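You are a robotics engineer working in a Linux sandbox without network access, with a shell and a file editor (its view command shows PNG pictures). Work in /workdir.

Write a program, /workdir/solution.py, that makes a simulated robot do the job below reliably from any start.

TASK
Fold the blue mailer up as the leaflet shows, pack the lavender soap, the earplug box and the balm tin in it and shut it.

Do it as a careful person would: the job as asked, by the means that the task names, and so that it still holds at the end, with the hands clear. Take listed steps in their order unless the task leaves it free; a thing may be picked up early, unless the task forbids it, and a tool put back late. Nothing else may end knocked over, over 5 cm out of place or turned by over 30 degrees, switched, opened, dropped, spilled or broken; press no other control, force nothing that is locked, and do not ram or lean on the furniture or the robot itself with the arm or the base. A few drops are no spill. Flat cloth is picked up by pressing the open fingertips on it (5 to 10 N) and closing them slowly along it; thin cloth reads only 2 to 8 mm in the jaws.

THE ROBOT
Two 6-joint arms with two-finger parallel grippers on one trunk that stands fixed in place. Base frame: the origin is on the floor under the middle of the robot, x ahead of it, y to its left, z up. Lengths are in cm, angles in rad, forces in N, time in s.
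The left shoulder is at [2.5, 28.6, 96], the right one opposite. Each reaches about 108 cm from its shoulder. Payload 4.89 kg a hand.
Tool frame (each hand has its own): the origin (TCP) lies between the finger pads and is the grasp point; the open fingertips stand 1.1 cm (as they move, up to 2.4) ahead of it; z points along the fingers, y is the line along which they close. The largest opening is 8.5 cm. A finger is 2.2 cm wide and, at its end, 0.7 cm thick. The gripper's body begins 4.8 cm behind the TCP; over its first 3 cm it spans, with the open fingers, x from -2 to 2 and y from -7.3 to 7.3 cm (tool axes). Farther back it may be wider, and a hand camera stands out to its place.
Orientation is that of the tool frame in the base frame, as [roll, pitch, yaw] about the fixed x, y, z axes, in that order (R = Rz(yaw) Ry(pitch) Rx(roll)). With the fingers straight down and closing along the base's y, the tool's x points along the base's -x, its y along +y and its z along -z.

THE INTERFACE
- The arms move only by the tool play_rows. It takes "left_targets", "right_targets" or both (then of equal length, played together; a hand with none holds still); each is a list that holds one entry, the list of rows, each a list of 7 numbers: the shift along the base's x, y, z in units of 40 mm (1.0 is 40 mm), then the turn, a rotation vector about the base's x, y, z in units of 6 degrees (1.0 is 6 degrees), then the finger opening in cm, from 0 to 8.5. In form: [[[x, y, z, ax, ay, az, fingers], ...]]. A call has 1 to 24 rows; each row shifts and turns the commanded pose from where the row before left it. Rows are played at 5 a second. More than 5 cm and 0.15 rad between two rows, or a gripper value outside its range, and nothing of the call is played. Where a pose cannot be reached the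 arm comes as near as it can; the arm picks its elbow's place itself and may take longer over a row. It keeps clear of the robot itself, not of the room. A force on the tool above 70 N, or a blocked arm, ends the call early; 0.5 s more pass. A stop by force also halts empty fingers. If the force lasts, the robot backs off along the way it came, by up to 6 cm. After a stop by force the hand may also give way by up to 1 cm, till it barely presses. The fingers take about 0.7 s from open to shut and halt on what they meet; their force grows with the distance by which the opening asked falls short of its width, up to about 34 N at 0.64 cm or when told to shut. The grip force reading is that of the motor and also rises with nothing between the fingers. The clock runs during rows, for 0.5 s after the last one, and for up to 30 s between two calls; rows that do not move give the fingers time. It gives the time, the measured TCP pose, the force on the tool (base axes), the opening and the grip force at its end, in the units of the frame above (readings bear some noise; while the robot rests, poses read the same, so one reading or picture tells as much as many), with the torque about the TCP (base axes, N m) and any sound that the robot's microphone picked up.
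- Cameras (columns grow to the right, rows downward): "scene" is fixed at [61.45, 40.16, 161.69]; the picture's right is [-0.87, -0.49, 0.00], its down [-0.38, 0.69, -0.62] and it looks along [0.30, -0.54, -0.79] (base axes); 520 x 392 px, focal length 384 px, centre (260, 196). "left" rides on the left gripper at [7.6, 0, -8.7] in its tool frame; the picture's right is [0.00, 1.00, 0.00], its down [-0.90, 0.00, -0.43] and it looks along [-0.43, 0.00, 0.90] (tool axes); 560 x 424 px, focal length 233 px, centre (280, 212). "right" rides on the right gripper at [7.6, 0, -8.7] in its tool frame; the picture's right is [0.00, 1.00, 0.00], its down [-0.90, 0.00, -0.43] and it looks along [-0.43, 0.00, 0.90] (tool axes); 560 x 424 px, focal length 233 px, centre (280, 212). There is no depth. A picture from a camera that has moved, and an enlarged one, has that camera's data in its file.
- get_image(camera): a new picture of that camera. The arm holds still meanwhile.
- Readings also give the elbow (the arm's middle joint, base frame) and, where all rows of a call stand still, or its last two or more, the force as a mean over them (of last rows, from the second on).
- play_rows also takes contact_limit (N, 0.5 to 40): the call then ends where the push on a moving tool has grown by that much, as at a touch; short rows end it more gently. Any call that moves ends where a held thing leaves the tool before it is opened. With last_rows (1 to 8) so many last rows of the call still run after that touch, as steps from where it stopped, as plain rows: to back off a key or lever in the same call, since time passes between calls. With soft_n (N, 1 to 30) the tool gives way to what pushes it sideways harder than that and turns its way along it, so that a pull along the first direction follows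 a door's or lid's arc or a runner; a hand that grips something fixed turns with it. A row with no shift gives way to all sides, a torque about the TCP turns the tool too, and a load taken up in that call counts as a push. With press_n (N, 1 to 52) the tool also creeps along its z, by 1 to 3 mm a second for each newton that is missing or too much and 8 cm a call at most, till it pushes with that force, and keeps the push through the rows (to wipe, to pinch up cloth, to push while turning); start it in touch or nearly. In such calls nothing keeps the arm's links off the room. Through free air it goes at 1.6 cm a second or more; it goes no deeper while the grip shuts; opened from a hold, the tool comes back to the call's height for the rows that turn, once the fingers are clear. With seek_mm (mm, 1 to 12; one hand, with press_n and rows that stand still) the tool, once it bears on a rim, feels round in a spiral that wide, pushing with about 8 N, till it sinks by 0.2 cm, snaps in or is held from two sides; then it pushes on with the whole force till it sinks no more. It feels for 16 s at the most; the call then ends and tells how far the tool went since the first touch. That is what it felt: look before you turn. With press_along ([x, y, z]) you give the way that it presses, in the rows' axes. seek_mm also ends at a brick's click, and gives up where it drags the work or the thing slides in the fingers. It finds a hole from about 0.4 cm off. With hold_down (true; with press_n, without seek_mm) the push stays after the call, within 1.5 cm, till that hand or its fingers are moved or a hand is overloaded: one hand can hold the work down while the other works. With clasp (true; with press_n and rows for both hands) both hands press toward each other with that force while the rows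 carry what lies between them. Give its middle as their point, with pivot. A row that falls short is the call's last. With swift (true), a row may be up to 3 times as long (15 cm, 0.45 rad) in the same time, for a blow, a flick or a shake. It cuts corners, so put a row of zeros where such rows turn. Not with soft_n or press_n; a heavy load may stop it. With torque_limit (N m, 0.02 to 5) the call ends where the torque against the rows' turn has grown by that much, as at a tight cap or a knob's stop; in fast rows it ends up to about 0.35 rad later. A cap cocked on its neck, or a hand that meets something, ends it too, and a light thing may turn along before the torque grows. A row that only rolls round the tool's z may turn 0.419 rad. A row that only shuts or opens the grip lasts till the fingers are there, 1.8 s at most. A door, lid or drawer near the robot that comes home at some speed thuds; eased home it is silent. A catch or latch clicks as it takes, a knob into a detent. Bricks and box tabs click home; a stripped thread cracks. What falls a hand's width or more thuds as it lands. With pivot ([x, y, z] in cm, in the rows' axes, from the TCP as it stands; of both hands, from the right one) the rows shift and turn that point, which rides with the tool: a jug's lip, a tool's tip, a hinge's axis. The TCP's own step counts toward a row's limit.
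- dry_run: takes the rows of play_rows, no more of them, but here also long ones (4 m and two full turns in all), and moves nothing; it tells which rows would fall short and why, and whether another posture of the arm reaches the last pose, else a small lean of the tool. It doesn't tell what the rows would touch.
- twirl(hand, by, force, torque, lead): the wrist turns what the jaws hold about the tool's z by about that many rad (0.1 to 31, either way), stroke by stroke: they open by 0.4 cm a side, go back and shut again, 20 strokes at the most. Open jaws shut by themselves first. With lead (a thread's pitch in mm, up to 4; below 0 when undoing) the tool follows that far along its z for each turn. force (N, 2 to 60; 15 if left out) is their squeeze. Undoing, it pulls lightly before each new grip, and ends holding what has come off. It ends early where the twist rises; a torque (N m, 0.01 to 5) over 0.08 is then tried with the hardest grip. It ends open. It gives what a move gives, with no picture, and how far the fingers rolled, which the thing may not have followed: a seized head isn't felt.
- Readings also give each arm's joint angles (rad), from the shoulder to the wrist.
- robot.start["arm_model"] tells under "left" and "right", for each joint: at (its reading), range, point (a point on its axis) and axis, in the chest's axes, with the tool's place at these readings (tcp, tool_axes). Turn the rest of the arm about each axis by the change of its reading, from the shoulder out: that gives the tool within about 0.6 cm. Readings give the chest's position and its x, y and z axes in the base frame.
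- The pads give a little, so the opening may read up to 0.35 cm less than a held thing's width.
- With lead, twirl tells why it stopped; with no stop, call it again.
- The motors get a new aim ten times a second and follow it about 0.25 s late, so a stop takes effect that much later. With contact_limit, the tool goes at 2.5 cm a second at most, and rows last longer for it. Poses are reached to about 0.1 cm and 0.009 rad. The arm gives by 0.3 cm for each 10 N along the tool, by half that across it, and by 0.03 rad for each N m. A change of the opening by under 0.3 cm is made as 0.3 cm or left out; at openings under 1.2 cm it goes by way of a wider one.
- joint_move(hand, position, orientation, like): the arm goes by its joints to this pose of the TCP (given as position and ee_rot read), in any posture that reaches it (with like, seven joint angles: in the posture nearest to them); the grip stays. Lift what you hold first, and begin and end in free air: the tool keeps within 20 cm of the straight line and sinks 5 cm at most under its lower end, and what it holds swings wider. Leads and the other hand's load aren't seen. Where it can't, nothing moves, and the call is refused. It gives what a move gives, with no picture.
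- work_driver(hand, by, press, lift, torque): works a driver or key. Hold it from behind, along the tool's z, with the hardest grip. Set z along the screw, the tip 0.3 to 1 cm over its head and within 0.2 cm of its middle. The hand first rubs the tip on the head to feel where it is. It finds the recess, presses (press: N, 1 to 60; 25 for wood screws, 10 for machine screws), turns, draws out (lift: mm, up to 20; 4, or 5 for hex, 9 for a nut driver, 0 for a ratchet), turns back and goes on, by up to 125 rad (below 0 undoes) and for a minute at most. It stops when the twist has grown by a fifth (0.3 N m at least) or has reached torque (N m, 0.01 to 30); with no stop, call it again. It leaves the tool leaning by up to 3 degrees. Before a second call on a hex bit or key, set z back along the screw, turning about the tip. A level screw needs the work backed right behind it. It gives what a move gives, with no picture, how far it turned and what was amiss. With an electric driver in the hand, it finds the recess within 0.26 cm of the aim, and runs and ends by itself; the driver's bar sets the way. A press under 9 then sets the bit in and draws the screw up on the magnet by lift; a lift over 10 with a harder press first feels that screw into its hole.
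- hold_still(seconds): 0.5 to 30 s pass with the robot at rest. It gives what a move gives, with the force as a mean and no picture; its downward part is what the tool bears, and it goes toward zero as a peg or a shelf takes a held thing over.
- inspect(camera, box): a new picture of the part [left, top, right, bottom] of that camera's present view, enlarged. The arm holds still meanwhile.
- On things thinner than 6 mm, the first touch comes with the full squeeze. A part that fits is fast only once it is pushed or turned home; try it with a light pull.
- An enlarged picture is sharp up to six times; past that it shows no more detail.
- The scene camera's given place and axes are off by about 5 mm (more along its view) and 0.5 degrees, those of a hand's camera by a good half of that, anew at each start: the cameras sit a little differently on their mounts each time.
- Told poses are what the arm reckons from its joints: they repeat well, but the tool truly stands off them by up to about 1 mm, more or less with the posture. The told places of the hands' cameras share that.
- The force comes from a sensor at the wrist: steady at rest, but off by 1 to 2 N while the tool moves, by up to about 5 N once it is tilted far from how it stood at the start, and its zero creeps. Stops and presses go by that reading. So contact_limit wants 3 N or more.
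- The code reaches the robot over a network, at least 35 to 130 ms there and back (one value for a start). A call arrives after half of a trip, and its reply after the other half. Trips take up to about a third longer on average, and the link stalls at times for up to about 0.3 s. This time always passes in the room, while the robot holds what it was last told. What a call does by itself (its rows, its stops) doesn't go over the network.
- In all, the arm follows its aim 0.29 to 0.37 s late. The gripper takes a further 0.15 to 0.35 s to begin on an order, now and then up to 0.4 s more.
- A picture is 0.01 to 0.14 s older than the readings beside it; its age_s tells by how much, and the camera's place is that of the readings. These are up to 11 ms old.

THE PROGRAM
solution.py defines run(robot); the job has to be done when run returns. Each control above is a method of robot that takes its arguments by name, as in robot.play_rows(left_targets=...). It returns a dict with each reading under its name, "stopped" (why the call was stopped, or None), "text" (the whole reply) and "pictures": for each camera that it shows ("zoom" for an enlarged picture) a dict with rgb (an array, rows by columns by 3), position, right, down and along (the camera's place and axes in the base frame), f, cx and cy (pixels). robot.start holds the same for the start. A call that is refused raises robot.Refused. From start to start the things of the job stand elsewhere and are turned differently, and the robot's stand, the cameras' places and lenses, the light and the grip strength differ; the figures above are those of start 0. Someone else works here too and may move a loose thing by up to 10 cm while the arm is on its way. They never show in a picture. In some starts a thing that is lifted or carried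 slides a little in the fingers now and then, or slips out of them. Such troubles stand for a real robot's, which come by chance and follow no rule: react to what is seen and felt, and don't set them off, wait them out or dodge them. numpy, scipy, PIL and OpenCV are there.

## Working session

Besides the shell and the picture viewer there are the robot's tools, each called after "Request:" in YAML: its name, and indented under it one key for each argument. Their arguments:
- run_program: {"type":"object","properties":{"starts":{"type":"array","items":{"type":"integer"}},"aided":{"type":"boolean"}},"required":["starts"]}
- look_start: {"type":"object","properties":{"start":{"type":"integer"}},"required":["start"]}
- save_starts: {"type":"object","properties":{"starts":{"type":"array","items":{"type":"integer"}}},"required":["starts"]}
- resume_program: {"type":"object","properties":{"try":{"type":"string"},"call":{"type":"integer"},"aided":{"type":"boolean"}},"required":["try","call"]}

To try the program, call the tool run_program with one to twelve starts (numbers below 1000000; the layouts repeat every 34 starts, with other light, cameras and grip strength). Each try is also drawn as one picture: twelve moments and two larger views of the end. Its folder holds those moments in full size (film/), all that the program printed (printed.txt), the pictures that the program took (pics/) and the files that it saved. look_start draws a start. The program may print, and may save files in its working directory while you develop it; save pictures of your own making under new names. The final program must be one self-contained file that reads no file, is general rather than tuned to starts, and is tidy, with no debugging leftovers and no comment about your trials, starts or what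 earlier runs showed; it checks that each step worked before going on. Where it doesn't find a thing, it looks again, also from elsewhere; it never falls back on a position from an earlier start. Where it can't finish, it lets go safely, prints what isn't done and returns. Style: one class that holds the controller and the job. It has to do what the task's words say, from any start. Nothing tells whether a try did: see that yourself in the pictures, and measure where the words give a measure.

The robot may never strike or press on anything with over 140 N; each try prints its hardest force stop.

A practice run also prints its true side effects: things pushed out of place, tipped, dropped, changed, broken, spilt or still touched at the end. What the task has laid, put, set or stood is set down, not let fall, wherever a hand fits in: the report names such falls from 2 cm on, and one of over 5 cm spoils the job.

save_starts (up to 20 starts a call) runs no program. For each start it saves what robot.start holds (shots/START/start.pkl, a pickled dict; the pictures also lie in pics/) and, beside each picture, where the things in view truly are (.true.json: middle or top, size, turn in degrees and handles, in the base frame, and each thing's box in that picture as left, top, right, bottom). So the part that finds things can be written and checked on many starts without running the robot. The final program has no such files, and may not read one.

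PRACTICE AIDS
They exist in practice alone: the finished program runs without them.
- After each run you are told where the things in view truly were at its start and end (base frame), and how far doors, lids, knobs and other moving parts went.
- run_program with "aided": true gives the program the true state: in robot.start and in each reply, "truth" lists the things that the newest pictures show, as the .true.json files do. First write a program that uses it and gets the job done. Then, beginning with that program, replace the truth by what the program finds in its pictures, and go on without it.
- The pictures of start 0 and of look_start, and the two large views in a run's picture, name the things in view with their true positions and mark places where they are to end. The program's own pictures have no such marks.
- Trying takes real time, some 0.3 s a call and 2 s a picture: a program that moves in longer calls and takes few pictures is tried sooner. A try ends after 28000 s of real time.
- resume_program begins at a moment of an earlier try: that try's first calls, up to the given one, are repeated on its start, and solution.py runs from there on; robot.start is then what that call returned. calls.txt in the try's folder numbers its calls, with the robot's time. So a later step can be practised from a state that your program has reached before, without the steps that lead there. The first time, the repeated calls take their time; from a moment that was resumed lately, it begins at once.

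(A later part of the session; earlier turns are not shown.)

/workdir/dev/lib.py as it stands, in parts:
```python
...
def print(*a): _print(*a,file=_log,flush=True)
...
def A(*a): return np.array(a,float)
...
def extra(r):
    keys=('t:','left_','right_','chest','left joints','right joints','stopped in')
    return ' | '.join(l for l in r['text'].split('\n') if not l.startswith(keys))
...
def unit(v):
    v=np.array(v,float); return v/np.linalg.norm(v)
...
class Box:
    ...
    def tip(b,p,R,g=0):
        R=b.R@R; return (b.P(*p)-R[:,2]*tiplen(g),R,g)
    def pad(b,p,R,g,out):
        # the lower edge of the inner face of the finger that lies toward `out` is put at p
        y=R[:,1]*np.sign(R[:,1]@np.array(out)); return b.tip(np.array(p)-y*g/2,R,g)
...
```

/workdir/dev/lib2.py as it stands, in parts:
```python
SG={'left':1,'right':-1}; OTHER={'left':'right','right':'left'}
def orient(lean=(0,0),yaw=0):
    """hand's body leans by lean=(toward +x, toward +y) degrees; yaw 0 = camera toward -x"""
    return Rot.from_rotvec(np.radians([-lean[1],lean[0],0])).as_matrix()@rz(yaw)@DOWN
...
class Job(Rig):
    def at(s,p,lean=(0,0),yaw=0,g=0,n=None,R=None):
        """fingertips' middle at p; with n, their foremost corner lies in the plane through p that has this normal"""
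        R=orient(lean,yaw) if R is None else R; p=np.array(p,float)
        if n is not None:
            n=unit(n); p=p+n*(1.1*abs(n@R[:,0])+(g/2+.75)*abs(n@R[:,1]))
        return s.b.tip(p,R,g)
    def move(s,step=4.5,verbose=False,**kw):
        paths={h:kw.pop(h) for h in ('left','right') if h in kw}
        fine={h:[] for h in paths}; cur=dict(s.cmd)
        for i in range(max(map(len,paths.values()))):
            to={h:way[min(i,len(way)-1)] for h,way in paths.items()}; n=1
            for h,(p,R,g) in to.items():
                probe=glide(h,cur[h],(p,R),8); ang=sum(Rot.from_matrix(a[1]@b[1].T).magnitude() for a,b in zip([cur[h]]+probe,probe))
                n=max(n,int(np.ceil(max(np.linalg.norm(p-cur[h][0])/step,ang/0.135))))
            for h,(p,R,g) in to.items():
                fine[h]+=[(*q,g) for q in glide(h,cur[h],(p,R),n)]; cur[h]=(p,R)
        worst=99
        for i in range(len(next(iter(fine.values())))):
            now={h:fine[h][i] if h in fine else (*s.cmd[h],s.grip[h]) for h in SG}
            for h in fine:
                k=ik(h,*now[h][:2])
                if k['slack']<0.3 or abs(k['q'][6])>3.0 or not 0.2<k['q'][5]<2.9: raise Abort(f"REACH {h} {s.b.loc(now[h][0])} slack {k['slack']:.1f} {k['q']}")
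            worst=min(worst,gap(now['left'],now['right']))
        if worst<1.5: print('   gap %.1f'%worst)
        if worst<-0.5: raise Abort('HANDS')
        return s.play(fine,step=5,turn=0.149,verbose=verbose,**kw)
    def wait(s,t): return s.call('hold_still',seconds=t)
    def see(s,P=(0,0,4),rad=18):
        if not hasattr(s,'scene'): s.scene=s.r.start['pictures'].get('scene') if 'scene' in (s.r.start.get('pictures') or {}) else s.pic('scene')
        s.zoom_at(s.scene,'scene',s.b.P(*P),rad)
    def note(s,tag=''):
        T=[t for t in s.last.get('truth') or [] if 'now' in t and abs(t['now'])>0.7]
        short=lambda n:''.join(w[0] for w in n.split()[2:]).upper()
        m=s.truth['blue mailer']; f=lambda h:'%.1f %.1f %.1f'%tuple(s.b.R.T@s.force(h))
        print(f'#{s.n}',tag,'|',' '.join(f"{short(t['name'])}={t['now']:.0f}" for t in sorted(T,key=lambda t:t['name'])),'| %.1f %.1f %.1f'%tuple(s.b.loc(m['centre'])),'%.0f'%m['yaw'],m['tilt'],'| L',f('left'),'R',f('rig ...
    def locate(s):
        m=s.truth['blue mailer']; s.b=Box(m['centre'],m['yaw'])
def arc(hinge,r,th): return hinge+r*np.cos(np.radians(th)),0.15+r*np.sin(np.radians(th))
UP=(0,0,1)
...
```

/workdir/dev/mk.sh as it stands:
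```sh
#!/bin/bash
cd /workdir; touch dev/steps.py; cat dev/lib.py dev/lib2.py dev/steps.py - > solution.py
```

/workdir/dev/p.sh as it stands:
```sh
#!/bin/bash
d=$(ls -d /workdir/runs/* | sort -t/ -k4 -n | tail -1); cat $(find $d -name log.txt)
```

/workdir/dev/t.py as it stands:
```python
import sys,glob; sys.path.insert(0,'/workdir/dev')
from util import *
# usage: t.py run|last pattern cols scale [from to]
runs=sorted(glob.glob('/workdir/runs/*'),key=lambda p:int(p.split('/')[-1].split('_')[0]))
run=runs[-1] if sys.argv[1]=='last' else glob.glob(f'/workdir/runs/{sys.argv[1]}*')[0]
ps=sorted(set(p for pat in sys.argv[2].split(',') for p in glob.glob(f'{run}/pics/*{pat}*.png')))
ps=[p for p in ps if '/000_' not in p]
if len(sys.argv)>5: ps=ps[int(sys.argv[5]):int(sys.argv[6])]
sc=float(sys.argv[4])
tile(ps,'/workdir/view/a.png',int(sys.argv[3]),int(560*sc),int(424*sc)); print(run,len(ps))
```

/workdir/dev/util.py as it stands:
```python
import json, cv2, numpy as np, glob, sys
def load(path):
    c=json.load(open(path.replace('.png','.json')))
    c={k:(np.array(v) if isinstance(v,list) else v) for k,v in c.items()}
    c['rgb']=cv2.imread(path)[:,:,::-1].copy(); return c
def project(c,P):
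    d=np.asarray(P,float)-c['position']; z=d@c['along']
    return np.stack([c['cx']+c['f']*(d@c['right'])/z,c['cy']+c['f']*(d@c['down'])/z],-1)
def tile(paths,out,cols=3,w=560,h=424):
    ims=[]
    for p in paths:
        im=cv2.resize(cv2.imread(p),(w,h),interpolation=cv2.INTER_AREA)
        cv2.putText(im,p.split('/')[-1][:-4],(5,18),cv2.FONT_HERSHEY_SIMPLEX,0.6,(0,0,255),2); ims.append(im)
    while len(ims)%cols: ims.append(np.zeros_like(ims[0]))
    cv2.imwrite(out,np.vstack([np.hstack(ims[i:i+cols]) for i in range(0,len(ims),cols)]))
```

Request:
run_program:
  starts: [20]
  aided: true

```text
start 20: the program ran to its end; ended at 41 s after 28 calls; force stops 0; side effects: post is still touched; picture: runs/017_start20/film.png
truly, at the start (base frame, cm): blue mailer middle [73.8, -1.8, 74.1], turned -88.0 degrees; lavender soap middle [71.4, 28.8, 75.8], turned -73.0 degrees; blue mailer inside top [74.2, -1.8, 74.3], turned -88.0 degrees; earplug box middle [79.9, 31.3, 75.7], turned -73.0 degrees; balm tin middle [69.3, -37.4, 75.7], turned -158.0 degrees; blue mailer right front ear middle [65.3, -12.3, 74.1], turned to -0.0 degrees (shut 90.0, open 0.0); blue mailer left inner wall middle [73.3, 18.6, 74.2], turned to -0.0 degrees (shut 90.0, open 0.0); blue mailer front wall middle [64.9, -2.1, 74.1], turned to 0.0 degrees (shut 90.0, open 0.0); long cork mat middle [75.5, 29.9, 74.4], turned 17.0 degrees; blue mailer right wall top middle [74.3, -18.2, 74.1], turned to 0.0 degrees (shut 90.0, open 0.0); blue mailer left front ear middle [64.7, 8.2, 74.1], turned to -0.0 degrees (shut 90.0, open 0.0); blue mailer right inner wall middle [74.4, -22.3, 74.1], turned to 0.0 degrees (shut 90.0, open 0.0); blue mailer left wall top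 middle [73.4, 14.5, 74.2], turned to 0.0 degrees (shut 90.0, open 0.0); blue mailer right outer wall middle [74.2, -14.0, 74.1], turned to -0.0 degrees (shut 90.0, open 0.0); small cork mat middle [69.3, -37.4, 74.4], turned -68.0 degrees; blue mailer left outer wall middle [73.5, 10.4, 74.2], turned to 0.0 degrees (shut 90.0, open 0.0)
truly, at the end (base frame, cm): blue mailer middle [64.4, -4.5, 74.1], turned -90.0 degrees; lavender soap middle [71.4, 28.8, 75.8], turned -73.0 degrees; blue mailer inside top [64.8, -4.5, 74.3], turned -90.0 degrees; earplug box middle [79.9, 31.3, 75.7], turned -73.0 degrees; blue mailer front wall middle [55.4, -4.4, 74.2], turned to 0.1 degrees (shut 90.0, open 0.0); blue mailer left front ear middle [55.6, 5.9, 74.2], turned to 0.0 degrees (shut 90.0, open 0.0); blue mailer right front ear middle [55.5, -14.7, 74.2], turned to 0.0 degrees (shut 90.0, open 0.0); blue mailer back wall middle [73.4, -4.5, 74.3], turned to 2.6 degrees (shut 90.0, open 0.0); blue mailer left outer wall middle [64.5, 7.7, 74.2], turned to 0.0 degrees (shut 90.0, open 0.0); blue mailer right outer wall middle [64.3, -16.7, 74.2], turned to 0.0 degrees (shut 90.0, open 0.0); blue mailer right back ear middle [73.2, -14.8, 74.3], turned to -0.0 degrees (shut 90.0, open 0.0); blue mailer right lid wing middle [82.0, -14.6, 75.0], turned to 1.3 degrees (shut 90.0, open 0.0); blue mailer left back ear middle [73.3, 5.8, 74.3], turned to 0.0 degrees (shut 90.0, open 0.0); blue mailer left wall top middle [64.5, 11.9, 74.2], turned to 0.1 degrees (shut 90.0, open 0.0); blue mailer right wall top middle [64.3, -20.8, 74.2], turned to 0.1 degrees (shut 90.0, open 0.0); blue mailer lid middle [82.2, -4.6, 75.0], turned to 2.8 degrees (shut 90.0, open 0.0)
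truly, parts that move: blue mailer right front ear turns from 90 (shut) to 0 (open) degrees: -0 at the start, -0 to -0 on the way, 0 at the end; blue mailer left inner wall turns from 90 (shut) to 0 (open) degrees: -0 at the start, -0 to -0 on the way, 0 at the end; blue mailer front wall turns from 90 (shut) to 0 (open) degrees: 0 at the start, 0 to 0.1 on the way, 0.1 at the end; blue mailer right wall top turns from 90 (shut) to 0 (open) degrees: 0 at the start, 0 to 0.1 on the way, 0.1 at the end; blue mailer left front ear turns from 90 (shut) to 0 (open) degrees: -0 at the start, -0 to -0 on the way, 0 at the end; blue mailer right inner wall turns from 90 (shut) to 0 (open) degrees: 0 at the start, 0 to 0 on the way, 0 at the end; blue mailer left wall top turns from 90 (shut) to 0 (open) degrees: 0 at the start, 0 to 0.1 on the way, 0.1 at the end; blue mailer right outer wall turns from 90 (shut) to 0 (open) degrees: -0 at the start, -0 to -0 on the way, 0 at the end
```

```bash
cd /workdir; dev/p.sh; python3 dev/t.py last zoom 2 1
```

```text
#3 pressed |  | 0.0 0.0 0.1 -88 0 | L -0.9 -0.5 3.6 R 0.4 -0.0 2.5
#4 dragged |  | 2.2 0.4 0.2 -89 0 | L 1.2 0.5 4.2 R 1.7 0.2 3.1
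#5 slid |  | 2.1 0.4 0.2 -89 0 | L -0.2 0.3 -0.6 R -0.3 -0.4 -0.9
#8 pressed |  | 0.0 0.0 0.1 -89 0 | L -1.8 -0.5 3.5 R -0.4 -0.3 2.7
#9 dragged |  | 0.6 0.1 0.1 -90 0 | L 0.7 0.5 3.8 R 0.8 -0.2 2.7
#10 slid |  | 0.5 0.1 0.2 -90 0 | L -0.7 0.1 -0.3 R -0.5 -0.6 -0.9
#12 held |  | 0.0 0.0 0.1 -90 0 | L -1.9 2.1 13.0 R -0.6 -0.8 -0.4
#14 pushed |  | -0.1 0.0 0.1 -90 0 | L -3.7 1.9 13.4 R 7.1 -3.6 -1.1
#15 4 | BW=2 L=2 RLW=2 | -0.1 0.0 0.1 -90 0 | L -4.7 1.8 13.5 R 5.6 -2.1 -1.4
#16 10 | BW=6 L=5 RLW=4 | -0.1 0.0 0.1 -90 0 | L -4.5 1.7 13.5 R 4.5 -2.0 -1.3
#17 25 | BW=15 L=13 RLW=10 | -0.1 0.0 0.1 -90 0 | L -4.8 1.9 13.6 R 4.4 -1.0 -0.7
#18 45 | BW=3 L=3 RLW=1 | -0.1 -0.1 0.1 -90 0 | L -4.8 1.7 13.5 R -0.4 -0.5 -0.9
#20 70 | BW=3 RLW=1 | -0.1 -0.1 0.1 -90 0 | L -3.9 1.5 12.9 R -0.4 -1.2 -1.3
#21 90 | BW=3 RLW=1 | -0.1 -0.1 0.1 -90 0 | L -4.6 1.8 13.1 R 0.1 -1.0 -0.9
#22 120 | BW=3 | -0.1 -0.1 0.1 -90 0 | L -3.8 1.8 13.3 R -0.1 -0.3 -0.6
#23 135 | BW=3 | -0.1 -0.1 0.1 -90 0 | L -4.3 1.3 13.3 R 0.1 -0.7 -0.7
#24 142 | BW=3 | -0.1 -0.1 0.1 -90 0 | L -4.6 1.4 13.5 R -0.1 -0.5 -0.5
#26 waited | BW=3 | -0.1 -0.1 0.1 -90 0 | L -4.2 1.1 13.3 R 0.0 -0.8 -0.7
#27 released | BW=3 RLW=1 | -0.1 -0.1 0.1 -90 0 | L -4.3 0.8 13.3 R -0.9 -0.7 -0.9
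/workdir/runs/017_start20 4
```

View /workdir/view/a.png

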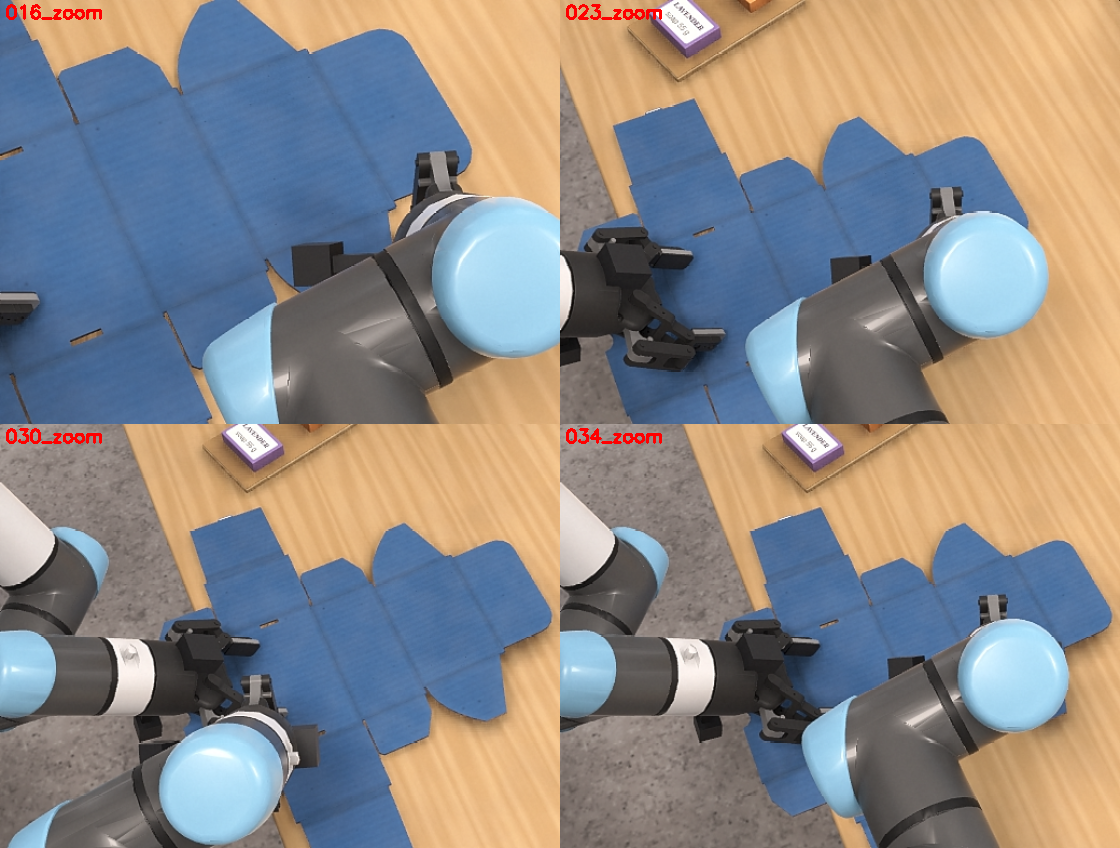

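```bash
cd /workdir; sed -n '/^def run/,$p' runs/013_start20/solution.py; cut -c1-200 runs/013_start20/log.txt | head -40
```

```text
def run(robot):
    s=Rig(robot); b=tbox(s)
    RL=ry(20)@DOWN
    s.go('right',A(45,-25,100),verbose=False)
    c=s.pic('scene')
    s.zoom_at(c,'scene',b.P(-12,0,3),16)
    s.play({'left':[b.tip((2,0,15),DOWN,8.5),b.tip((2,0,1),DOWN,8.5)]},verbose=False)
    s.play({'left':[b.tip((2,0,-0.4),DOWN,8.5)]},step=0.3)
    s.play({'left':[b.tip((-7,0,-0.4),DOWN,8.5)]},step=1.5)
    s.play({'left':[b.tip((-7,0,3),DOWN,8.5)]},step=1,verbose=False)
    print(s.truth['blue mailer']['centre']); b=tbox(s)
    H=(2.5,0); v=-2.2
    R=ry(-45)@DOWN
    s.play({'left':[b.tip((*H,5),RL,8.5),b.tip((*H,2),RL,8.5)],'right':[b.tip((-16,v,10),R),b.tip((-16,v,-2),R)]})
    s.play({'left':[b.tip((*H,-0.6),RL,8.5)]},step=0.3)
    def P(th,r=6.5):
        t=np.radians(th); return (-5.15-r*np.cos(t)-1.1*np.sin(t),v,r*np.sin(t)-1.1*np.cos(t))
    s.play({'right':[b.tip(P(-10),R)]},step=1,verbose=False)
    cur=-10
    for top in [10,30,60,90,120,140]:
        print('== to',top)
        for th in np.linspace(cur,top,4)[1:]:
            s.play({'right':[b.tip(P(t),R) for t in np.linspace(cur,th,4)[1:]]},step=0.7,verbose=False); cur=th
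            print(round(th),s.truth['front wall']['now'],s.force('right'),s.force('left'),s.truth['blue mailer']['centre'],s.truth['blue mailer']['tilt'])
        if top in(60,120): s.zoom_at(c,'scene',b.P(-3,0,3),16)
        for th in (top-10,top-25,max(top-70,-15)):
            th=max(th,-15)
            s.play({'right':[b.tip(P(t),R) for t in np.linspace(cur,th,5)[1:]]},step=0.7,verbose=False); cur=th
            print('back',round(th),s.truth['front wall']['now'],s.force('right'))
        s.call('hold_still',seconds=5); print('later',s.truth['front wall']['now'])
    s.zoom_at(c,'scene',b.P(-3,0,3),16)
#5 t=7.7 left p [75.7  -1.72 75.35] err [-0.1   0.01  0.65] rot 0.1 F [-4.4  2.  14.3] w 8.57 0.3  
#6 t=9.7 left p [66.99 -2.03 75.14] err [0.19 0.01 0.44] rot 0.4 F [3.5 1.1 9.9] w 8.76 3.3  
[66.1, -2.2, 74.2]
#8 t=14.4 left p [69.   -2.12 76.97] err [ 0.02  0.03 -0.06] rot 0.3 F [ 0.7  0.  -0.4] w 8.52 0.0  
#8 t=14.4 right p [48.47 -4.69 73.69] err [ 0.03  0.02 -0.01] rot 0.2 F [-0.8 -1.5  1.2] w 0.0 23.3  
#9 t=16.9 left p [69.01 -2.17 75.61] err [ 0.03 -0.02  1.18] rot 0.3 F [-8.7  3.7 27.1] w 8.57 1.1  
== to 10
-3 8.2 [-1.1 -1.2  0.4] [-5.4  2.  26.4] [66.2, -2.3, 74.1] 0
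3 12.1 [-1.2 -1.6 -2.3] [-5.2  2.3 26.4] [66.2, -2.3, 74.2] 0
10 13.2 [-2.4 -0.6 -2. ] [-4.6  1.9 26.5] [66.2, -2.3, 74.3] 2
back 0 10.2 [-4.5 -1.8 -0.1]
back -15 2.5 [-1.5 -1.4  0.3]
back -15 2.3 [-0.8 -1.3  0.6]
later 2.3
== to 30
0 9.8 [-0.9 -1.3  0.1] [-3.8  1.5 25.9] [66.2, -2.3, 74.2] 0
15 14.0 [-4.2 -2.8 -2.1] [-3.3  1.5 26.6] [66.3, -2.3, 74.4] 3
30 22.4 [-2.6 -1.8 -2.3] [-3.7  1.3 28.5] [66.3, -2.3, 74.6] 5
back 20 22.5 [-1.9 -1.9 -1.1]
back 5 13.4 [-1.9 -0.8  0.9]
back -15 8.6 [-0.8 -1.2  1.1]
later 8.6
== to 60
10 16.4 [-0.5 -1.2  0.2] [-3.   1.1 26.1] [66.3, -2.3, 74.1] 0
35 27.4 [-1.6 -0.6 -2.8] [-3.2  1.4 28. ] [66.3, -2.3, 74.5] 4
60 47.5 [-2.4 -1.6 -3. ] [-3.1  1.4 28.7] [66.3, -2.3, 74.6] 5
back 50 46.6 [-1.3 -0.9 -1.7]
back 35 36.1 [-1.9 -1.6  1.1]
back -10 22.6 [-0.6 -1.3  1.1]
later 22.5
== to 90
23 26.7 [-1.  -0.9 -0.7] [-2.1  1.3 25.5] [66.3, -2.3, 74.1] 0
57 50.9 [-2.6  0.3 -1.8] [-2.4  1.2 26.7] [66.3, -2.3, 74.3] 2
90 86.5 [-2.9 -1.   0.5] [-1.6  1.1 25.2] [66.3, -2.3, 74.2] 0
back 80 77.5 [-2.1 -1.8  1.3]
back 65 63.6 [-1.4 -1.8  1.2]
back 20 42.1 [-0.6 -1.2  0.8]
later 42.1
== to 120
53 52.3 [-1.1 -1.4 -0.1] [-1.4  1.4 25.4] [66.3, -2.3, 74.1] 0
```

```bash
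cd /workdir; cat > dev/steps.py <<'E'
def span(a,b,n): return np.linspace(a,b,n+1)[1:]
class Steps(Job):
    def slide(s,goal,yaw):
        for i in range(3):
            s.locate(); g=Box(goal,yaw)
            if np.linalg.norm(s.b.c-g.c)<0.8 and abs(s.truth['blue mailer']['yaw']-yaw)<2: break
            two=lambda z:{h:[s.at((0,12*SG[h],z),(-10,20*SG[h]),n=UP)] for h in SG}
            s.move(**two(8)); s.move(**two(1.2)); s.move(**two(-0.25),step=0.5); s.note('pressed')
            s.b=g
            s.move(**two(-0.25),step=2.5); s.note('dragged')
            s.move(**two(4))
        s.locate()
    def back_wall(s,W='right',dl=0.45,top=137):
        H=OTHER[W]; k=SG[W]; L=24.8
        hold=lambda z:s.at((-2.5,0,z),(-58,0),0,8.5,n=UP)
        def fin(r,th,dz):
            u,z=arc(5.15,r,th); f=np.interp(th,[20,80],[1,0.3])
            return s.at(A(u+1.1,k*2.7*f,z+dz),(0,k*32*f),180,n=UP)
        s.move(**{H:[hold(6),hold(2)],W:[fin(L+1,0,10),fin(L+1,0,1)]})
        s.move(**{H:[hold(-0.6)],W:[fin(L+1,0,-0.17)]},step=0.5); s.note('held')
        s.move(**{W:[fin(L-dl,0,-0.17)]},step=0.4); s.note('pushed')
        for a,b in [(0,5),(5,12),(12,25),(25,45)]:
            s.move(**{W:[fin(L-dl,th,-0.17-np.interp(th,[20,45],[0,0.7])) for th in span(a,b,4)]},step=1.5); s.note(b)
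        s.see((12,0,6),20)
        for a,b in [(45,70),(70,90)]:
            s.move(**{W:[fin(L-dl,th,-np.interp(th,[45,90],[0.9,3])) for th in span(a,b,4)]},step=2.5); s.note(b)
        def push(th):
            u,z=arc(5.15,np.interp(th,[90,100,118,128],[21.3,20,11,6.3]),th); n=A(np.sin(np.radians(th)),0,-np.cos(np.radians(th)))
            return s.at(A(u,k*0.8,z)+0.15*n,(np.interp(th,[90,110],[0,20]),k*10),180,n=n)
        for a,b in [(90,105),(105,118),(118,128),(128,top),(top,top+3)]:
            s.move(**{W:[push(th) for th in span(a,b,4)]},step=2.5); s.note(b)
        s.see((0,0,8),22)
        s.wait(5); s.note('waited')
        s.move(**{W:[push(th) for th in (128,118,105,95)]+[fin(L-3,th,0) for th in (85,75,65)]+[fin(L+6,65,0)]},step=4); s.note('released'); s.see((0,0,8),22)
        s.move(**{H:[hold(4)]})
    def front_wall(s,W='right',top=137):
        H=OTHER[W]; k=SG[W]
        hold=lambda z:s.at((1.7,-k*8,z),(0,0),0,8.5,n=UP)
        def push(th,r=6.3):
            t=np.radians(th); n=A(-np.sin(t),0,-np.cos(t)); lean=(np.interp(th,[0,90,135],[-45,-45,-25]),k*20)
            return s.at((-5.15-r*np.cos(t)-1.1*np.sin(t),k*3,r*np.sin(t)-1.1*np.cos(t)),lean)
        s.move(**{H:[s.at((0,-k*8,8),g=8.5),hold(1.5)],W:[s.at((5,k*22,28),(0,k*20),90*k)]})
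        s.move(**{W:[s.at((-17,k*12,12),(-45,k*20)),s.at((-16,k*3,-2.5),(-45,k*20))]})
        s.move(**{H:[hold(-0.9)],W:[push(-14)]},step=0.5); s.note('held')
        for a,b in [(-14,10),(10,40),(40,70),(70,100),(100,125),(125,135),(135,140),(140,145)]:
            s.move(**{W:[push(th) for th in span(a,b,4)]},step=1.5); s.note(b)
        s.see((0,0,8),22)
        s.wait(5); s.note('waited')
        s.move(**{W:[push(th) for th in span(145,65,5)]},step=3); s.note('released'); s.see((0,0,8),22)
E
dev/mk.sh <<'E'
@guard
def run(robot):
    s=Steps(robot)
    s.slide((63.3,-4.5),-90)
    s.back_wall()
    s.front_wall()
E
python3 dev/fake.py 63.3 -4.5 -90
```

```text
ABORT REACH right [32.05 -3.97 12.58] slack 0.3 [ 0.08  1.36  0.    0.16  1.57  1.01 -3.05]
Traceback (most recent call last):
  File "/workdir/dev/fake.py", line 23, in <module>
    print(open('/tmp/log.txt').read().split('\n')[-3][:60])
          ~~~~~~~~~~~~~~~~~~~~~~~~~~~~~~~~~~~~~~~^^^^
IndexError: list index out of range
```

```bash
cd /workdir; sed -i 's/(0,k\*32\*f),180,n=UP/(0,k*35*f),0,n=UP/; s/,k\*10),180,n=n/,k*10),0,n=n/; s/fin(L+1,0,10),fin(L+1,0,1)/fin(L-4,0,8),fin(L+0.8,0,1)/; s/fin(L+1,0,-0.17)/fin(L+0.8,0,-0.17)/; s/+\[fin(L+6,65,0)\]/+[fin(L+3,70,0)]/' dev/steps.py
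cat > /tmp/main.py <<'E'
@guard
def run(robot):
    s=Steps(robot)
    s.slide((63.3,-4.5),-90)
    s.back_wall()
    s.front_wall()
E
dev/mk.sh < /tmp/main.py; sed -i '$d' dev/fake.py; python3 dev/fake.py 63.3 -4.5 -90
```

```text
ok
```

Request:
run_program:
  starts: [20]
  aided: true

```text
start 20: the program ran to its end; ended at 82 s after 45 calls; force stops 0; side effects: post is still touched; post left side is still touched; picture: runs/018_start20/film.png
truly, at the start (base frame, cm): blue mailer middle [73.8, -1.8, 74.1], turned -88.0 degrees; lavender soap middle [71.4, 28.8, 75.8], turned -73.0 degrees; blue mailer inside top [74.2, -1.8, 74.3], turned -88.0 degrees; earplug box middle [79.9, 31.3, 75.7], turned -73.0 degrees; balm tin middle [69.3, -37.4, 75.7], turned -158.0 degrees; blue mailer right front ear middle [65.3, -12.3, 74.1], turned to -0.0 degrees (shut 90.0, open 0.0); blue mailer left inner wall middle [73.3, 18.6, 74.2], turned to -0.0 degrees (shut 90.0, open 0.0); blue mailer front wall middle [64.9, -2.1, 74.1], turned to 0.0 degrees (shut 90.0, open 0.0); long cork mat middle [75.5, 29.9, 74.4], turned 17.0 degrees; blue mailer right wall top middle [74.3, -18.2, 74.1], turned to 0.0 degrees (shut 90.0, open 0.0); blue mailer left front ear middle [64.7, 8.2, 74.1], turned to -0.0 degrees (shut 90.0, open 0.0); blue mailer right inner wall middle [74.4, -22.3, 74.1], turned to 0.0 degrees (shut 90.0, open 0.0); blue mailer left wall top middle [73.4, 14.5, 74.2], turned to 0.0 degrees (shut 90.0, open 0.0); blue mailer right outer wall middle [74.2, -14.0, 74.1], turned to -0.0 degrees (shut 90.0, open 0.0); small cork mat middle [69.3, -37.4, 74.4], turned -68.0 degrees; blue mailer left outer wall middle [73.5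, 10.4, 74.2], turned to 0.0 degrees (shut 90.0, open 0.0)
truly, at the end (base frame, cm): blue mailer middle [63.8, -4.5, 74.1], turned -89.0 degrees; lavender soap middle [71.4, 28.8, 75.8], turned -73.0 degrees; blue mailer inside top [64.2, -4.5, 74.3], turned -89.0 degrees; earplug box middle [79.9, 31.3, 75.7], turned -73.0 degrees; balm tin middle [69.3, -37.4, 75.7], turned -158.0 degrees; blue mailer left outer wall middle [63.5, 7.7, 74.1], turned to -0.0 degrees (shut 90.0, open 0.0); blue mailer front wall middle [57.9, -4.7, 77.9], turned to 78.9 degrees (shut 90.0, open 0.0); blue mailer left back ear middle [72.4, 5.9, 74.2], turned to 0.0 degrees (shut 90.0, open 0.0); blue mailer left front ear middle [57.7, 5.6, 77.8], turned to -0.1 degrees (shut 90.0, open 0.0); blue mailer left wall top middle [63.5, 11.8, 74.1], turned to 0.1 degrees (shut 90.0, open 0.0); blue mailer right front ear middle [58.2, -14.9, 77.8], turned to -0.1 degrees (shut 90.0, open 0.0); blue mailer back wall middle [72.8, -4.4, 74.1], turned to 0.0 degrees (shut 90.0, open 0.0); blue mailer left inner wall middle [63.4, 15.9, 74.2], turned to 0.0 degrees (shut 90.0, open 0.0); blue mailer right outer wall middle [64.1, -16.7, 74.1], turned to -0.0 degrees (shut 90.0, open 0.0); blue mailer left lid wing middle [81.3, 5.9, 74.2], turned to 0.0 degrees (shut 90.0, open 0.0); blue mailer right wall top middle [64.1, -20.9, 74.2], turned to 0.1 degrees (shut 90.0, open 0.0)
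truly, parts that move: blue mailer right front ear turns from 90 (shut) to 0 (open) degrees: -0 at the start, -0.1 to -0 on the way, -0.1 at the end; blue mailer left inner wall turns from 90 (shut) to 0 (open) degrees: -0 at the start, -0 to -0 on the way, 0 at the end; blue mailer front wall turns from 90 (shut) to 0 (open) degrees: 0 at the start, 0 to 134.2 on the way, 78.9 at the end; blue mailer right wall top turns from 90 (shut) to 0 (open) degrees: 0 at the start, 0 to 0.1 on the way, 0.1 at the end; blue mailer left front ear turns from 90 (shut) to 0 (open) degrees: -0 at the start, -0.1 to -0 on the way, -0.1 at the end; blue mailer right inner wall turns from 90 (shut) to 0 (open) degrees: 0 at the start, 0 to 0 on the way, 0 at the end; blue mailer left wall top turns from 90 (shut) to 0 (open) degrees: 0 at the start, 0 to 0.1 on the way, 0.1 at the end; blue mailer right outer wall turns from 90 (shut) to 0 (open) degrees: -0 at the start, -0 to -0 on the way, -0 at the end
```

```bash
cd /workdir; dev/p.sh; python3 dev/t.py last zoom 3 0.8
```

```text
#3 pressed |  | 0.0 0.0 0.1 -88 0 | L -1.8 -0.2 6.8 R -1.5 -0.6 6.8
#4 dragged |  | 1.5 0.3 0.1 -90 0 | L 2.1 1.6 8.0 R 2.7 0.0 4.7
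#8 pressed |  | 0.0 0.0 0.1 -90 0 | L -2.3 -0.1 6.2 R -1.6 -0.7 7.1
#9 dragged |  | 0.3 0.0 0.2 -89 0 | L 2.3 0.9 7.1 R 3.0 -0.6 5.9
#12 held |  | 0.0 0.0 0.1 -89 0 | L -1.6 1.3 18.4 R -0.8 -0.5 -0.8
#13 pushed |  | -0.1 0.0 0.1 -90 0 | L -3.3 1.3 19.3 R 8.1 -0.4 -1.3
#14 5 | BW=2 L=3 TF=2 | -0.1 0.0 0.1 -90 0 | L -3.1 1.6 18.7 R 3.9 -1.6 -1.5
#15 12 | BW=6 L=7 TF=4 | -0.1 0.0 0.1 -90 0 | L -3.5 1.6 18.6 R 3.7 -2.4 -1.1
#16 25 |  | -0.1 0.0 0.1 -90 0 | L -3.3 1.2 18.6 R 0.1 -0.8 -1.1
#17 45 |  | -0.1 0.0 0.1 -90 0 | L -3.5 1.1 18.6 R -0.2 -0.2 -1.1
#19 70 |  | -0.1 0.0 0.1 -90 0 | L -2.4 -0.7 18.1 R 0.4 -0.6 -0.3
#20 90 |  | -0.1 0.0 0.1 -90 0 | L -3.0 -0.1 18.8 R 0.6 0.2 -0.2
#21 105 |  | -0.1 0.0 0.1 -90 0 | L -2.9 0.1 19.0 R 0.2 0.5 -0.7
#22 118 |  | -0.1 0.0 0.1 -90 0 | L -2.3 0.1 18.9 R 0.1 0.7 -0.4
#23 128 |  | -0.1 0.0 0.1 -90 0 | L -2.5 0.1 19.0 R -0.3 0.5 -0.3
#24 137 |  | -0.1 0.0 0.1 -90 0 | L -2.6 0.1 18.7 R 0.0 0.2 -0.2
#25 140 |  | -0.1 0.0 0.1 -90 0 | L -2.6 -0.2 18.7 R 0.5 0.2 -0.4
#27 waited |  | -0.1 0.0 0.1 -90 0 | L -2.9 0.1 18.8 R 0.2 0.5 -0.3
#28 released |  | -0.1 0.0 0.1 -90 0 | L -2.7 0.2 18.7 R -0.4 -0.2 -1.0
#33 held | FW=4 | 0.0 0.0 0.1 -89 0 | L -6.2 3.3 23.9 R -3.7 -1.8 -0.7
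#34 10 | FW=18 | 0.0 0.0 0.2 -89 0 | L -6.0 3.6 23.5 R -1.6 -0.7 -3.1
#35 40 | FW=40 | 0.0 0.0 0.2 -89 0 | L -6.0 3.3 23.5 R -1.7 -2.1 -3.3
#36 70 | FW=68 | 0.1 -0.0 0.2 -89 0 | L -5.3 2.9 23.4 R -3.1 -1.4 -0.2
#37 100 | FW=97 | 0.1 -0.0 0.1 -89 0 | L -5.4 2.8 23.4 R -3.3 -0.2 -0.6
#38 125 | FW=121 | 0.1 -0.0 0.1 -89 0 | L -5.3 2.5 23.5 R -2.6 -2.0 0.2
#39 135 | FW=130 | 0.1 -0.0 0.1 -89 0 | L -5.2 2.5 23.3 R -1.7 -0.6 1.0
#40 140 | FW=134 | 0.1 -0.0 0.1 -89 0 | L -4.3 2.5 22.8 R -5.3 -2.7 3.5
#41 145 | FW=134 | 0.2 -0.0 0.1 -89 0 | L 0.1 1.9 21.8 R -12.2 -2.2 9.7
#43 waited | FW=134 | 0.2 -0.0 0.1 -89 0 | L 0.4 1.4 21.6 R -11.4 -1.8 9.8
#44 released | FW=79 | 0.2 -0.0 0.1 -89 0 | L -3.0 3.1 22.5 R -1.0 -1.3 -0.1
/workdir/runs/018_start20 5
```

View /workdir/view/a.png

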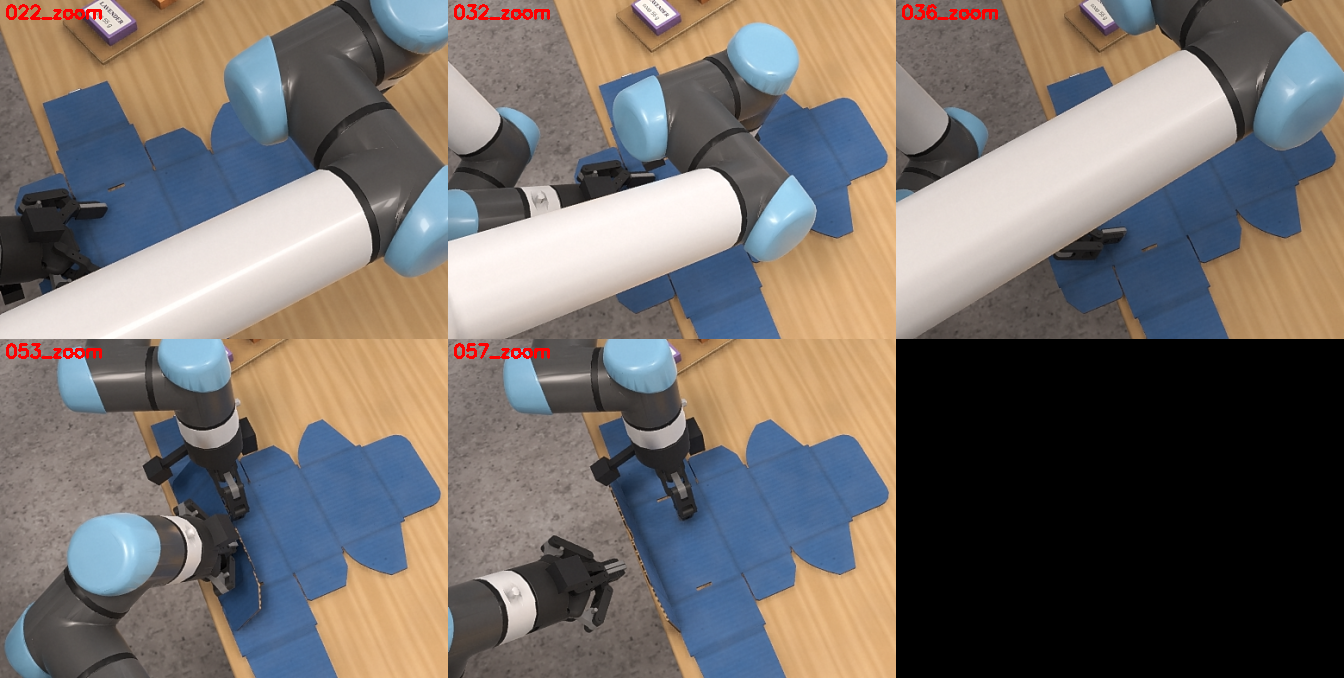

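```bash
cd /workdir; python3 - <<'E'
s=open('dev/lib2.py').read()
a=s.index("    def at("); b=s.index("    def move(")
s=s[:a]+'''    def at(s,p,lean=(0,0),yaw=0,g=0,n=None,R=None,depth=0):
        """fingertips' middle at p; with n, their foremost corner lies in the plane through p that has this normal"""
        R=orient(lean,yaw) if R is None else R; p=np.array(p,float)
        if n is not None:
            n=unit(n); x,y,z=n@R
            p=p+n*(1.1*abs(x)+max((g/2+.75)*abs(y),(g/2+1.4)*abs(y)+.6*z,(g/2+1.45)*abs(y)+max(depth,.6)*z))
        return s.b.tip(p,R,g)
'''+s[b:]
open('dev/lib2.py','w').write(s)
E
cat > dev/steps.py <<'E'
def span(a,b,n): return np.linspace(a,b,n+1)[1:]
def sind(a): return np.sin(np.radians(a))
def cosd(a): return np.cos(np.radians(a))
class Steps(Job):
    def slide(s,goal,yaw):
        for i in range(3):
            s.locate(); g=Box(goal,yaw)
            if np.linalg.norm(s.b.c-g.c)<0.6 and abs(s.truth['blue mailer']['yaw']-yaw)<2: break
            two=lambda z:{h:[s.at((2,12*SG[h],z),(-10,20*SG[h]),n=UP)] for h in SG}
            s.move(**two(8)); s.move(**two(1.2)); s.move(**two(-0.25),step=0.5)
            s.b=g
            s.move(**two(-0.25),step=2.5); s.note('dragged')
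            s.move(**two(4))
        s.locate()
    def back_wall(s,W='right',top=138):
        H=OTHER[W]; k=SG[W]
        hold=lambda u,z:s.at((u,0,z),(-56,0),0,8.5,n=UP)
        side=lambda v,z:s.at((26,k*v,z),(0,k*52),90*k,n=UP)
        s.move(**{H:[hold(-9.5,6),hold(-9.5,1.2)],W:[side(11,8),side(10,0.4)]})
        s.move(**{H:[hold(-9.5,-1.1)]},step=0.6); s.note('tipped'); s.see((12,0,3),22)
        s.move(**{W:[side(5.6,0.4)]},step=1.5); s.note('under')
        s.move(**{H:[hold(-9.5,1.5),hold(-1,1.5)]},step=1.5); s.move(**{H:[hold(-1,-0.6)]},step=0.5); s.note('held')
        def push(th):
            f=lambda *y:np.interp(th,[60,100,118,128],y)
            u,z=arc(5.15,f(20,20,11,6.3),th); n=A(sind(th),0,-cosd(th))
            return s.at(A(u,k*f(4.2,4.2,2,1),z)+0.15*n,(f(0,8,20,20),k*f(52,45,15,10)),90*k,n=n,depth=3.3)
        for a,b in [(12,25),(25,45),(45,75),(75,100),(100,118),(118,128),(128,top-4),(top-4,top)]:
            s.move(**{W:[push(th) for th in span(a,b,4)]},step=2.5); s.note(b)
            if b==45: s.see((12,0,6),20)
        s.see((0,0,8),22)
        s.wait(5); s.note('waited')
        s.move(**{W:[push(th) for th in (128,118,109,100,90,80,72)]+[s.at((14,k*22,24),(0,k*45),90*k)]},step=4); s.note('released'); s.see((0,0,8),22)
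        s.move(**{H:[hold(-1,4)]})
    def hold(s,H,z): return s.at((1.7,SG[H]*8,z),(0,0),0,8.5,n=UP)
    def front_wall(s,W='right',top=141):
        H=OTHER[W]; k=SG[W]
        def push(th,r=6.3):
            lean=(np.interp(th,[0,90,135],[-45,-45,-25]),k*20)
            return s.at((-5.15-r*cosd(th)-1.1*sind(th),k*3,r*sind(th)-1.1*cosd(th)),lean)
        s.move(**{H:[s.at((-1,-k*8,8),g=8.5),s.hold(H,1.5)],W:[s.at((0,k*24,22),(0,k*30),45*k)]})
        s.move(**{W:[s.at((-17,k*12,12),(-45,k*20)),s.at((-16,k*3,-3.2),(-45,k*20))]})
        s.move(**{H:[s.hold(H,-0.9)],W:[push(-20)]},step=0.5); s.note('held')
        for a,b in [(-20,40),(40,100),(100,132),(132,top)]:
            s.move(**{W:[push(th) for th in span(a,b,6)]},step=1.5); s.note(b)
        s.wait(5)
        s.move(**{W:[push(th) for th in span(top,65,5)]},step=3); s.note('released'); s.see((0,0,8),22)
    def ear(s,W,end,wall=82,top=185):
        """end -1: front ear, +1: back ear"""
        k=SG[W]; inward=A(-end*sind(wall),0,cosd(wall)); out=A(0,k,0)
        hinge=A(end*(5.15+1.3*cosd(wall)),k*8.05,1.4)
        def push(e,r=3.4):
            n=sind(e)*out-cosd(e)*inward; n[2]=0; p=hinge+r*(cosd(e)*out+sind(e)*inward); p[2]=1.4
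            swing=np.interp(e,[80,150],[0,12])
            return s.at(p+0.15*n,54*A(-end*sind(swing),k*cosd(swing)),k*end*swing,n=n)
        away=lambda u,v,z:s.at((u,k*v,z),(0,k*54))
        s.move(**{W:[away(end*9.5,17,9),away(end*9.5,12.5,2),push(-20)]})
        for a,b in [(-20,30),(30,60),(60,90),(90,130),(130,160),(160,top)]:
            s.move(**{W:[push(e) for e in span(a,b,4)]},step=1); s.note(b)
        s.see((0,k*6,4),14)
        s.wait(5); s.note('waited')
        s.move(**{W:[push(e) for e in span(top,90,5)]+[away(0,12,2),away(0,18,8)]},step=2); s.note('released')
    def side_wall(s,W):
        k=SG[W]
        def lift(th,u=-3.3):
            n=A(0,k*sind(th),-cosd(th)); lean=(-45+np.interp(th,[30,90],[0,15]),k*np.interp(th,[0,90],[20,35]))
            return s.at(A(u,k*(8.3+6.3*cosd(th)),0.15+6.3*sind(th))+0.15*n,lean,n=n,depth=3)
        s.move(**{W:[s.at((-10,k*18,6),(-45,k*20)),lift(-8,-8)]})
        s.move(**{W:[lift(-8,-3.9)]},step=1.5); s.note('hooked')
        for a,b in [(-8,15),(15,50),(50,80),(80,92)]:
            s.move(**{W:[lift(th,np.interp(th,[0,25],[-3.9,-2.5])) for th in span(a,b,4)]},step=1.5); s.note(b)
        s.see((0,k*6,6),16)
        def jaws(v,z,g,lean=0): # the inner finger's pad is at v
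            R=orient((0,k*lean)); return s.b.pad((0,k*v,z),R,g,(0,-k,0))
        s.move(**{W:[jaws(9.9,12.6,0,20)]},step=2); s.note('up')
        s.move(**{W:[jaws(9.9,12.6,3.5,8),jaws(9.9,12.6,7,0)]},step=2); s.note('opened')
        def roll(f,r=4.7):
            v=8+(-r*sind(f))+np.interp(f,[0,90,110],[1.6,0.4,0]); z=8+r*cosd(f)+0.3*sind(f)
            return jaws(v-np.interp(f,[120,180],[0,0.45]),z,np.interp(f,[90,120,150,180],[7,5.3,3.3,0.9]))
        for a,b in [(0,30),(30,60),(60,90),(90,120),(120,150),(150,170)]:
            s.move(**{W:[roll(f) for f in span(a,b,4)]},step=1); s.wait(0.5); s.note(b)
            if b in (60,120): s.see((0,k*6,6),16)
        r=s.move(**{W:[s.at((0,k*8,2.5),g=0)]},step=1); s.note('shut'); print(extra(r),r[W+'_gripper_width'])
        r=s.wait(1); s.note('waited'); print(extra(r),r[W+'_gripper_width']); s.see((0,k*6,6),16)
        s.move(**{W:[s.at((0,k*8,2.5),g=3)]*4+[s.at((0,k*8,14),g=3),s.at((-3,k*20,16),g=3)]}); s.note('let go'); s.see((0,k*6,6),16)
E
cat > /tmp/main.py <<'E'
@guard
def run(robot):
    s=Steps(robot)
    s.slide((59.6,-4.5),-90)
    s.back_wall()
    s.front_wall()
    s.ear('right',-1); s.ear('right',1)
    s.side_wall('right')
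E
dev/mk.sh < /tmp/main.py; python3 dev/fake.py 59.6 -4.5 -90
```

```text
 0.0
 0.0
```

Request:
run_program:
  starts: [20]
  aided: true

```text
start 20: the program ran to its end; ended at 59 s after 32 calls; force stops 0; side effects: none; picture: runs/019_start20/film.png
truly, at the start (base frame, cm): blue mailer middle [73.8, -1.8, 74.1], turned -88.0 degrees; lavender soap middle [71.4, 28.8, 75.8], turned -73.0 degrees; blue mailer inside top [74.2, -1.8, 74.3], turned -88.0 degrees; earplug box middle [79.9, 31.3, 75.7], turned -73.0 degrees; balm tin middle [69.3, -37.4, 75.7], turned -158.0 degrees; blue mailer right front ear middle [65.3, -12.3, 74.1], turned to -0.0 degrees (shut 90.0, open 0.0); blue mailer left inner wall middle [73.3, 18.6, 74.2], turned to -0.0 degrees (shut 90.0, open 0.0); blue mailer front wall middle [64.9, -2.1, 74.1], turned to 0.0 degrees (shut 90.0, open 0.0); long cork mat middle [75.5, 29.9, 74.4], turned 17.0 degrees; blue mailer right wall top middle [74.3, -18.2, 74.1], turned to 0.0 degrees (shut 90.0, open 0.0); blue mailer left front ear middle [64.7, 8.2, 74.1], turned to -0.0 degrees (shut 90.0, open 0.0); blue mailer right inner wall middle [74.4, -22.3, 74.1], turned to 0.0 degrees (shut 90.0, open 0.0); blue mailer left wall top middle [73.4, 14.5, 74.2], turned to 0.0 degrees (shut 90.0, open 0.0); blue mailer right outer wall middle [74.2, -14.0, 74.1], turned to -0.0 degrees (shut 90.0, open 0.0); small cork mat middle [69.3, -37.4, 74.4], turned -68.0 degrees; blue mailer left outer wall middle [73.5, 10.4, 74.2], turned to 0.0 degrees (shut 90.0, open 0.0)
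truly, at the end (base frame, cm): blue mailer middle [59.9, -4.5, 74.1], turned -90.0 degrees; lavender soap middle [71.4, 28.8, 75.8], turned -73.0 degrees; blue mailer inside top [60.3, -4.5, 74.3], turned -90.0 degrees; earplug box middle [79.9, 31.3, 75.7], turned -73.0 degrees; balm tin middle [69.3, -37.4, 75.7], turned -158.0 degrees; blue mailer left back ear middle [65.9, 5.8, 77.7], turned to -1.4 degrees (shut 90.0, open 0.0); blue mailer left outer wall middle [59.8, 7.7, 74.2], turned to 0.0 degrees (shut 90.0, open 0.0); blue mailer left wall top middle [59.8, 11.9, 74.2], turned to 0.2 degrees (shut 90.0, open 0.0); blue mailer back wall middle [65.9, -4.5, 77.9], turned to 75.9 degrees (shut 90.0, open 0.0); blue mailer right front ear middle [51.1, -14.8, 74.1], turned to 0.0 degrees (shut 90.0, open 0.0); blue mailer left front ear middle [51.0, 5.7, 74.1], turned to 0.0 degrees (shut 90.0, open 0.0); blue mailer front wall middle [50.9, -4.6, 74.0], turned to -1.6 degrees (shut 90.0, open 0.0); blue mailer left lid wing middle [67.9, 5.6, 86.4], turned to 0.0 degrees (shut 90.0, open 0.0); blue mailer left inner wall middle [59.8, 16.0, 74.2], turned to 0.0 degrees (shut 90.0, open 0.0); blue mailer lid middle [68.0, -4.5, 86.5], turned to 1.0 degrees (shut 90.0, open 0.0); blue mailer right back ear middle [66.0, -14.8, 77.7], turned to -1.4 degrees (shut 90.0, open 0.0)
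truly, parts that move: blue mailer right front ear turns from 90 (shut) to 0 (open) degrees: -0 at the start, -0 to -0 on the way, 0 at the end; blue mailer left inner wall turns from 90 (shut) to 0 (open) degrees: -0 at the start, -0 to -0 on the way, 0 at the end; blue mailer front wall turns from 90 (shut) to 0 (open) degrees: 0 at the start, -1.6 to 0 on the way, -1.6 at the end; blue mailer right wall top turns from 90 (shut) to 0 (open) degrees: 0 at the start, 0 to 0.4 on the way, 0.4 at the end; blue mailer left front ear turns from 90 (shut) to 0 (open) degrees: -0 at the start, -0 to -0 on the way, 0 at the end; blue mailer right inner wall turns from 90 (shut) to 0 (open) degrees: 0 at the start, 0 to 0.1 on the way, 0.1 at the end; blue mailer left wall top turns from 90 (shut) to 0 (open) degrees: 0 at the start, 0 to 0.2 on the way, 0.2 at the end; blue mailer right outer wall turns from 90 (shut) to 0 (open) degrees: -0 at the start, -0 to -0 on the way, 0 at the end
```

```bash
cd /workdir; dev/p.sh; python3 dev/t.py last zoom 4 0.75
```

```text
#4 dragged |  | 2.3 0.3 0.1 -90 0 | L 2.3 2.1 6.2 R 2.5 -0.6 7.0
#9 dragged |  | 0.4 0.0 0.1 -90 0 | L 1.5 1.6 6.2 R 2.8 -0.6 6.0
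#12 tipped | BW=-1 FW=-2 | -0.1 0.0 0.6 -90 9 | L -1.7 0.4 1.4 R -1.1 -0.5 -1.3
#14 under | BW=-1 FW=-2 | -0.1 0.0 0.6 -90 9 | L -2.1 0.1 1.1 R -1.1 -0.9 -1.5
#16 held | BW=7 FW=-2 L=5 | 0.0 0.0 0.1 -90 0 | L -0.8 1.7 17.8 R -0.9 -1.4 -1.9
#17 25 | BW=13 FW=-2 L=9 TF=1 | 0.0 0.0 0.4 -90 4 | L -1.3 2.2 19.8 R -1.0 -2.0 -3.1
#18 45 | BW=22 FW=-2 L=10 TF=1 | -0.1 0.0 0.7 -90 12 | L -2.9 3.2 24.5 R -0.6 -2.7 -2.9
#20 75 | BW=68 FW=-2 L=10 TF=2 | 0.0 0.0 0.1 -90 0 | L -0.3 1.9 19.4 R 0.5 -1.0 -1.7
#21 100 | BW=93 FW=-2 L=9 TF=2 | 0.0 0.0 0.1 -90 0 | L 0.3 2.4 19.0 R 0.2 0.0 -1.2
#22 118 | BW=116 FW=-2 L=5 TF=1 | 0.0 0.0 0.1 -90 0 | L -0.1 1.9 19.0 R 1.1 0.2 0.3
#23 128 | BW=127 FW=-2 L=1 | 0.0 0.0 0.1 -90 0 | L -0.4 1.7 19.6 R 0.6 0.0 1.4
#24 134 | BW=133 FW=-2 L=1 | 0.0 0.0 0.1 -90 0 | L -0.6 1.9 19.1 R 2.1 0.7 0.1
#25 138 | BW=135 FW=-2 LBE=-1 RBE=-1 | 0.0 0.0 0.1 -90 0 | L -0.9 2.1 19.0 R 3.6 0.2 1.0
#27 waited | BW=135 FW=-2 LBE=-2 RBE=-2 | 0.0 0.0 0.1 -90 0 | L -1.1 2.2 19.2 R 3.2 0.1 0.6
#28 released | BW=76 FW=-2 LBE=-1 L=1 RBE=-1 | 0.0 0.0 0.1 -90 0 | L -0.6 1.8 19.2 R -0.8 -0.4 -1.6
ABORT STOP Noneright hand out of reach, approached as far as the arm can: row 13 (row 13: the arm would meet the robot's body; short by 1.1 cm and 0.0 rad)
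/workdir/runs/019_start20 4
```

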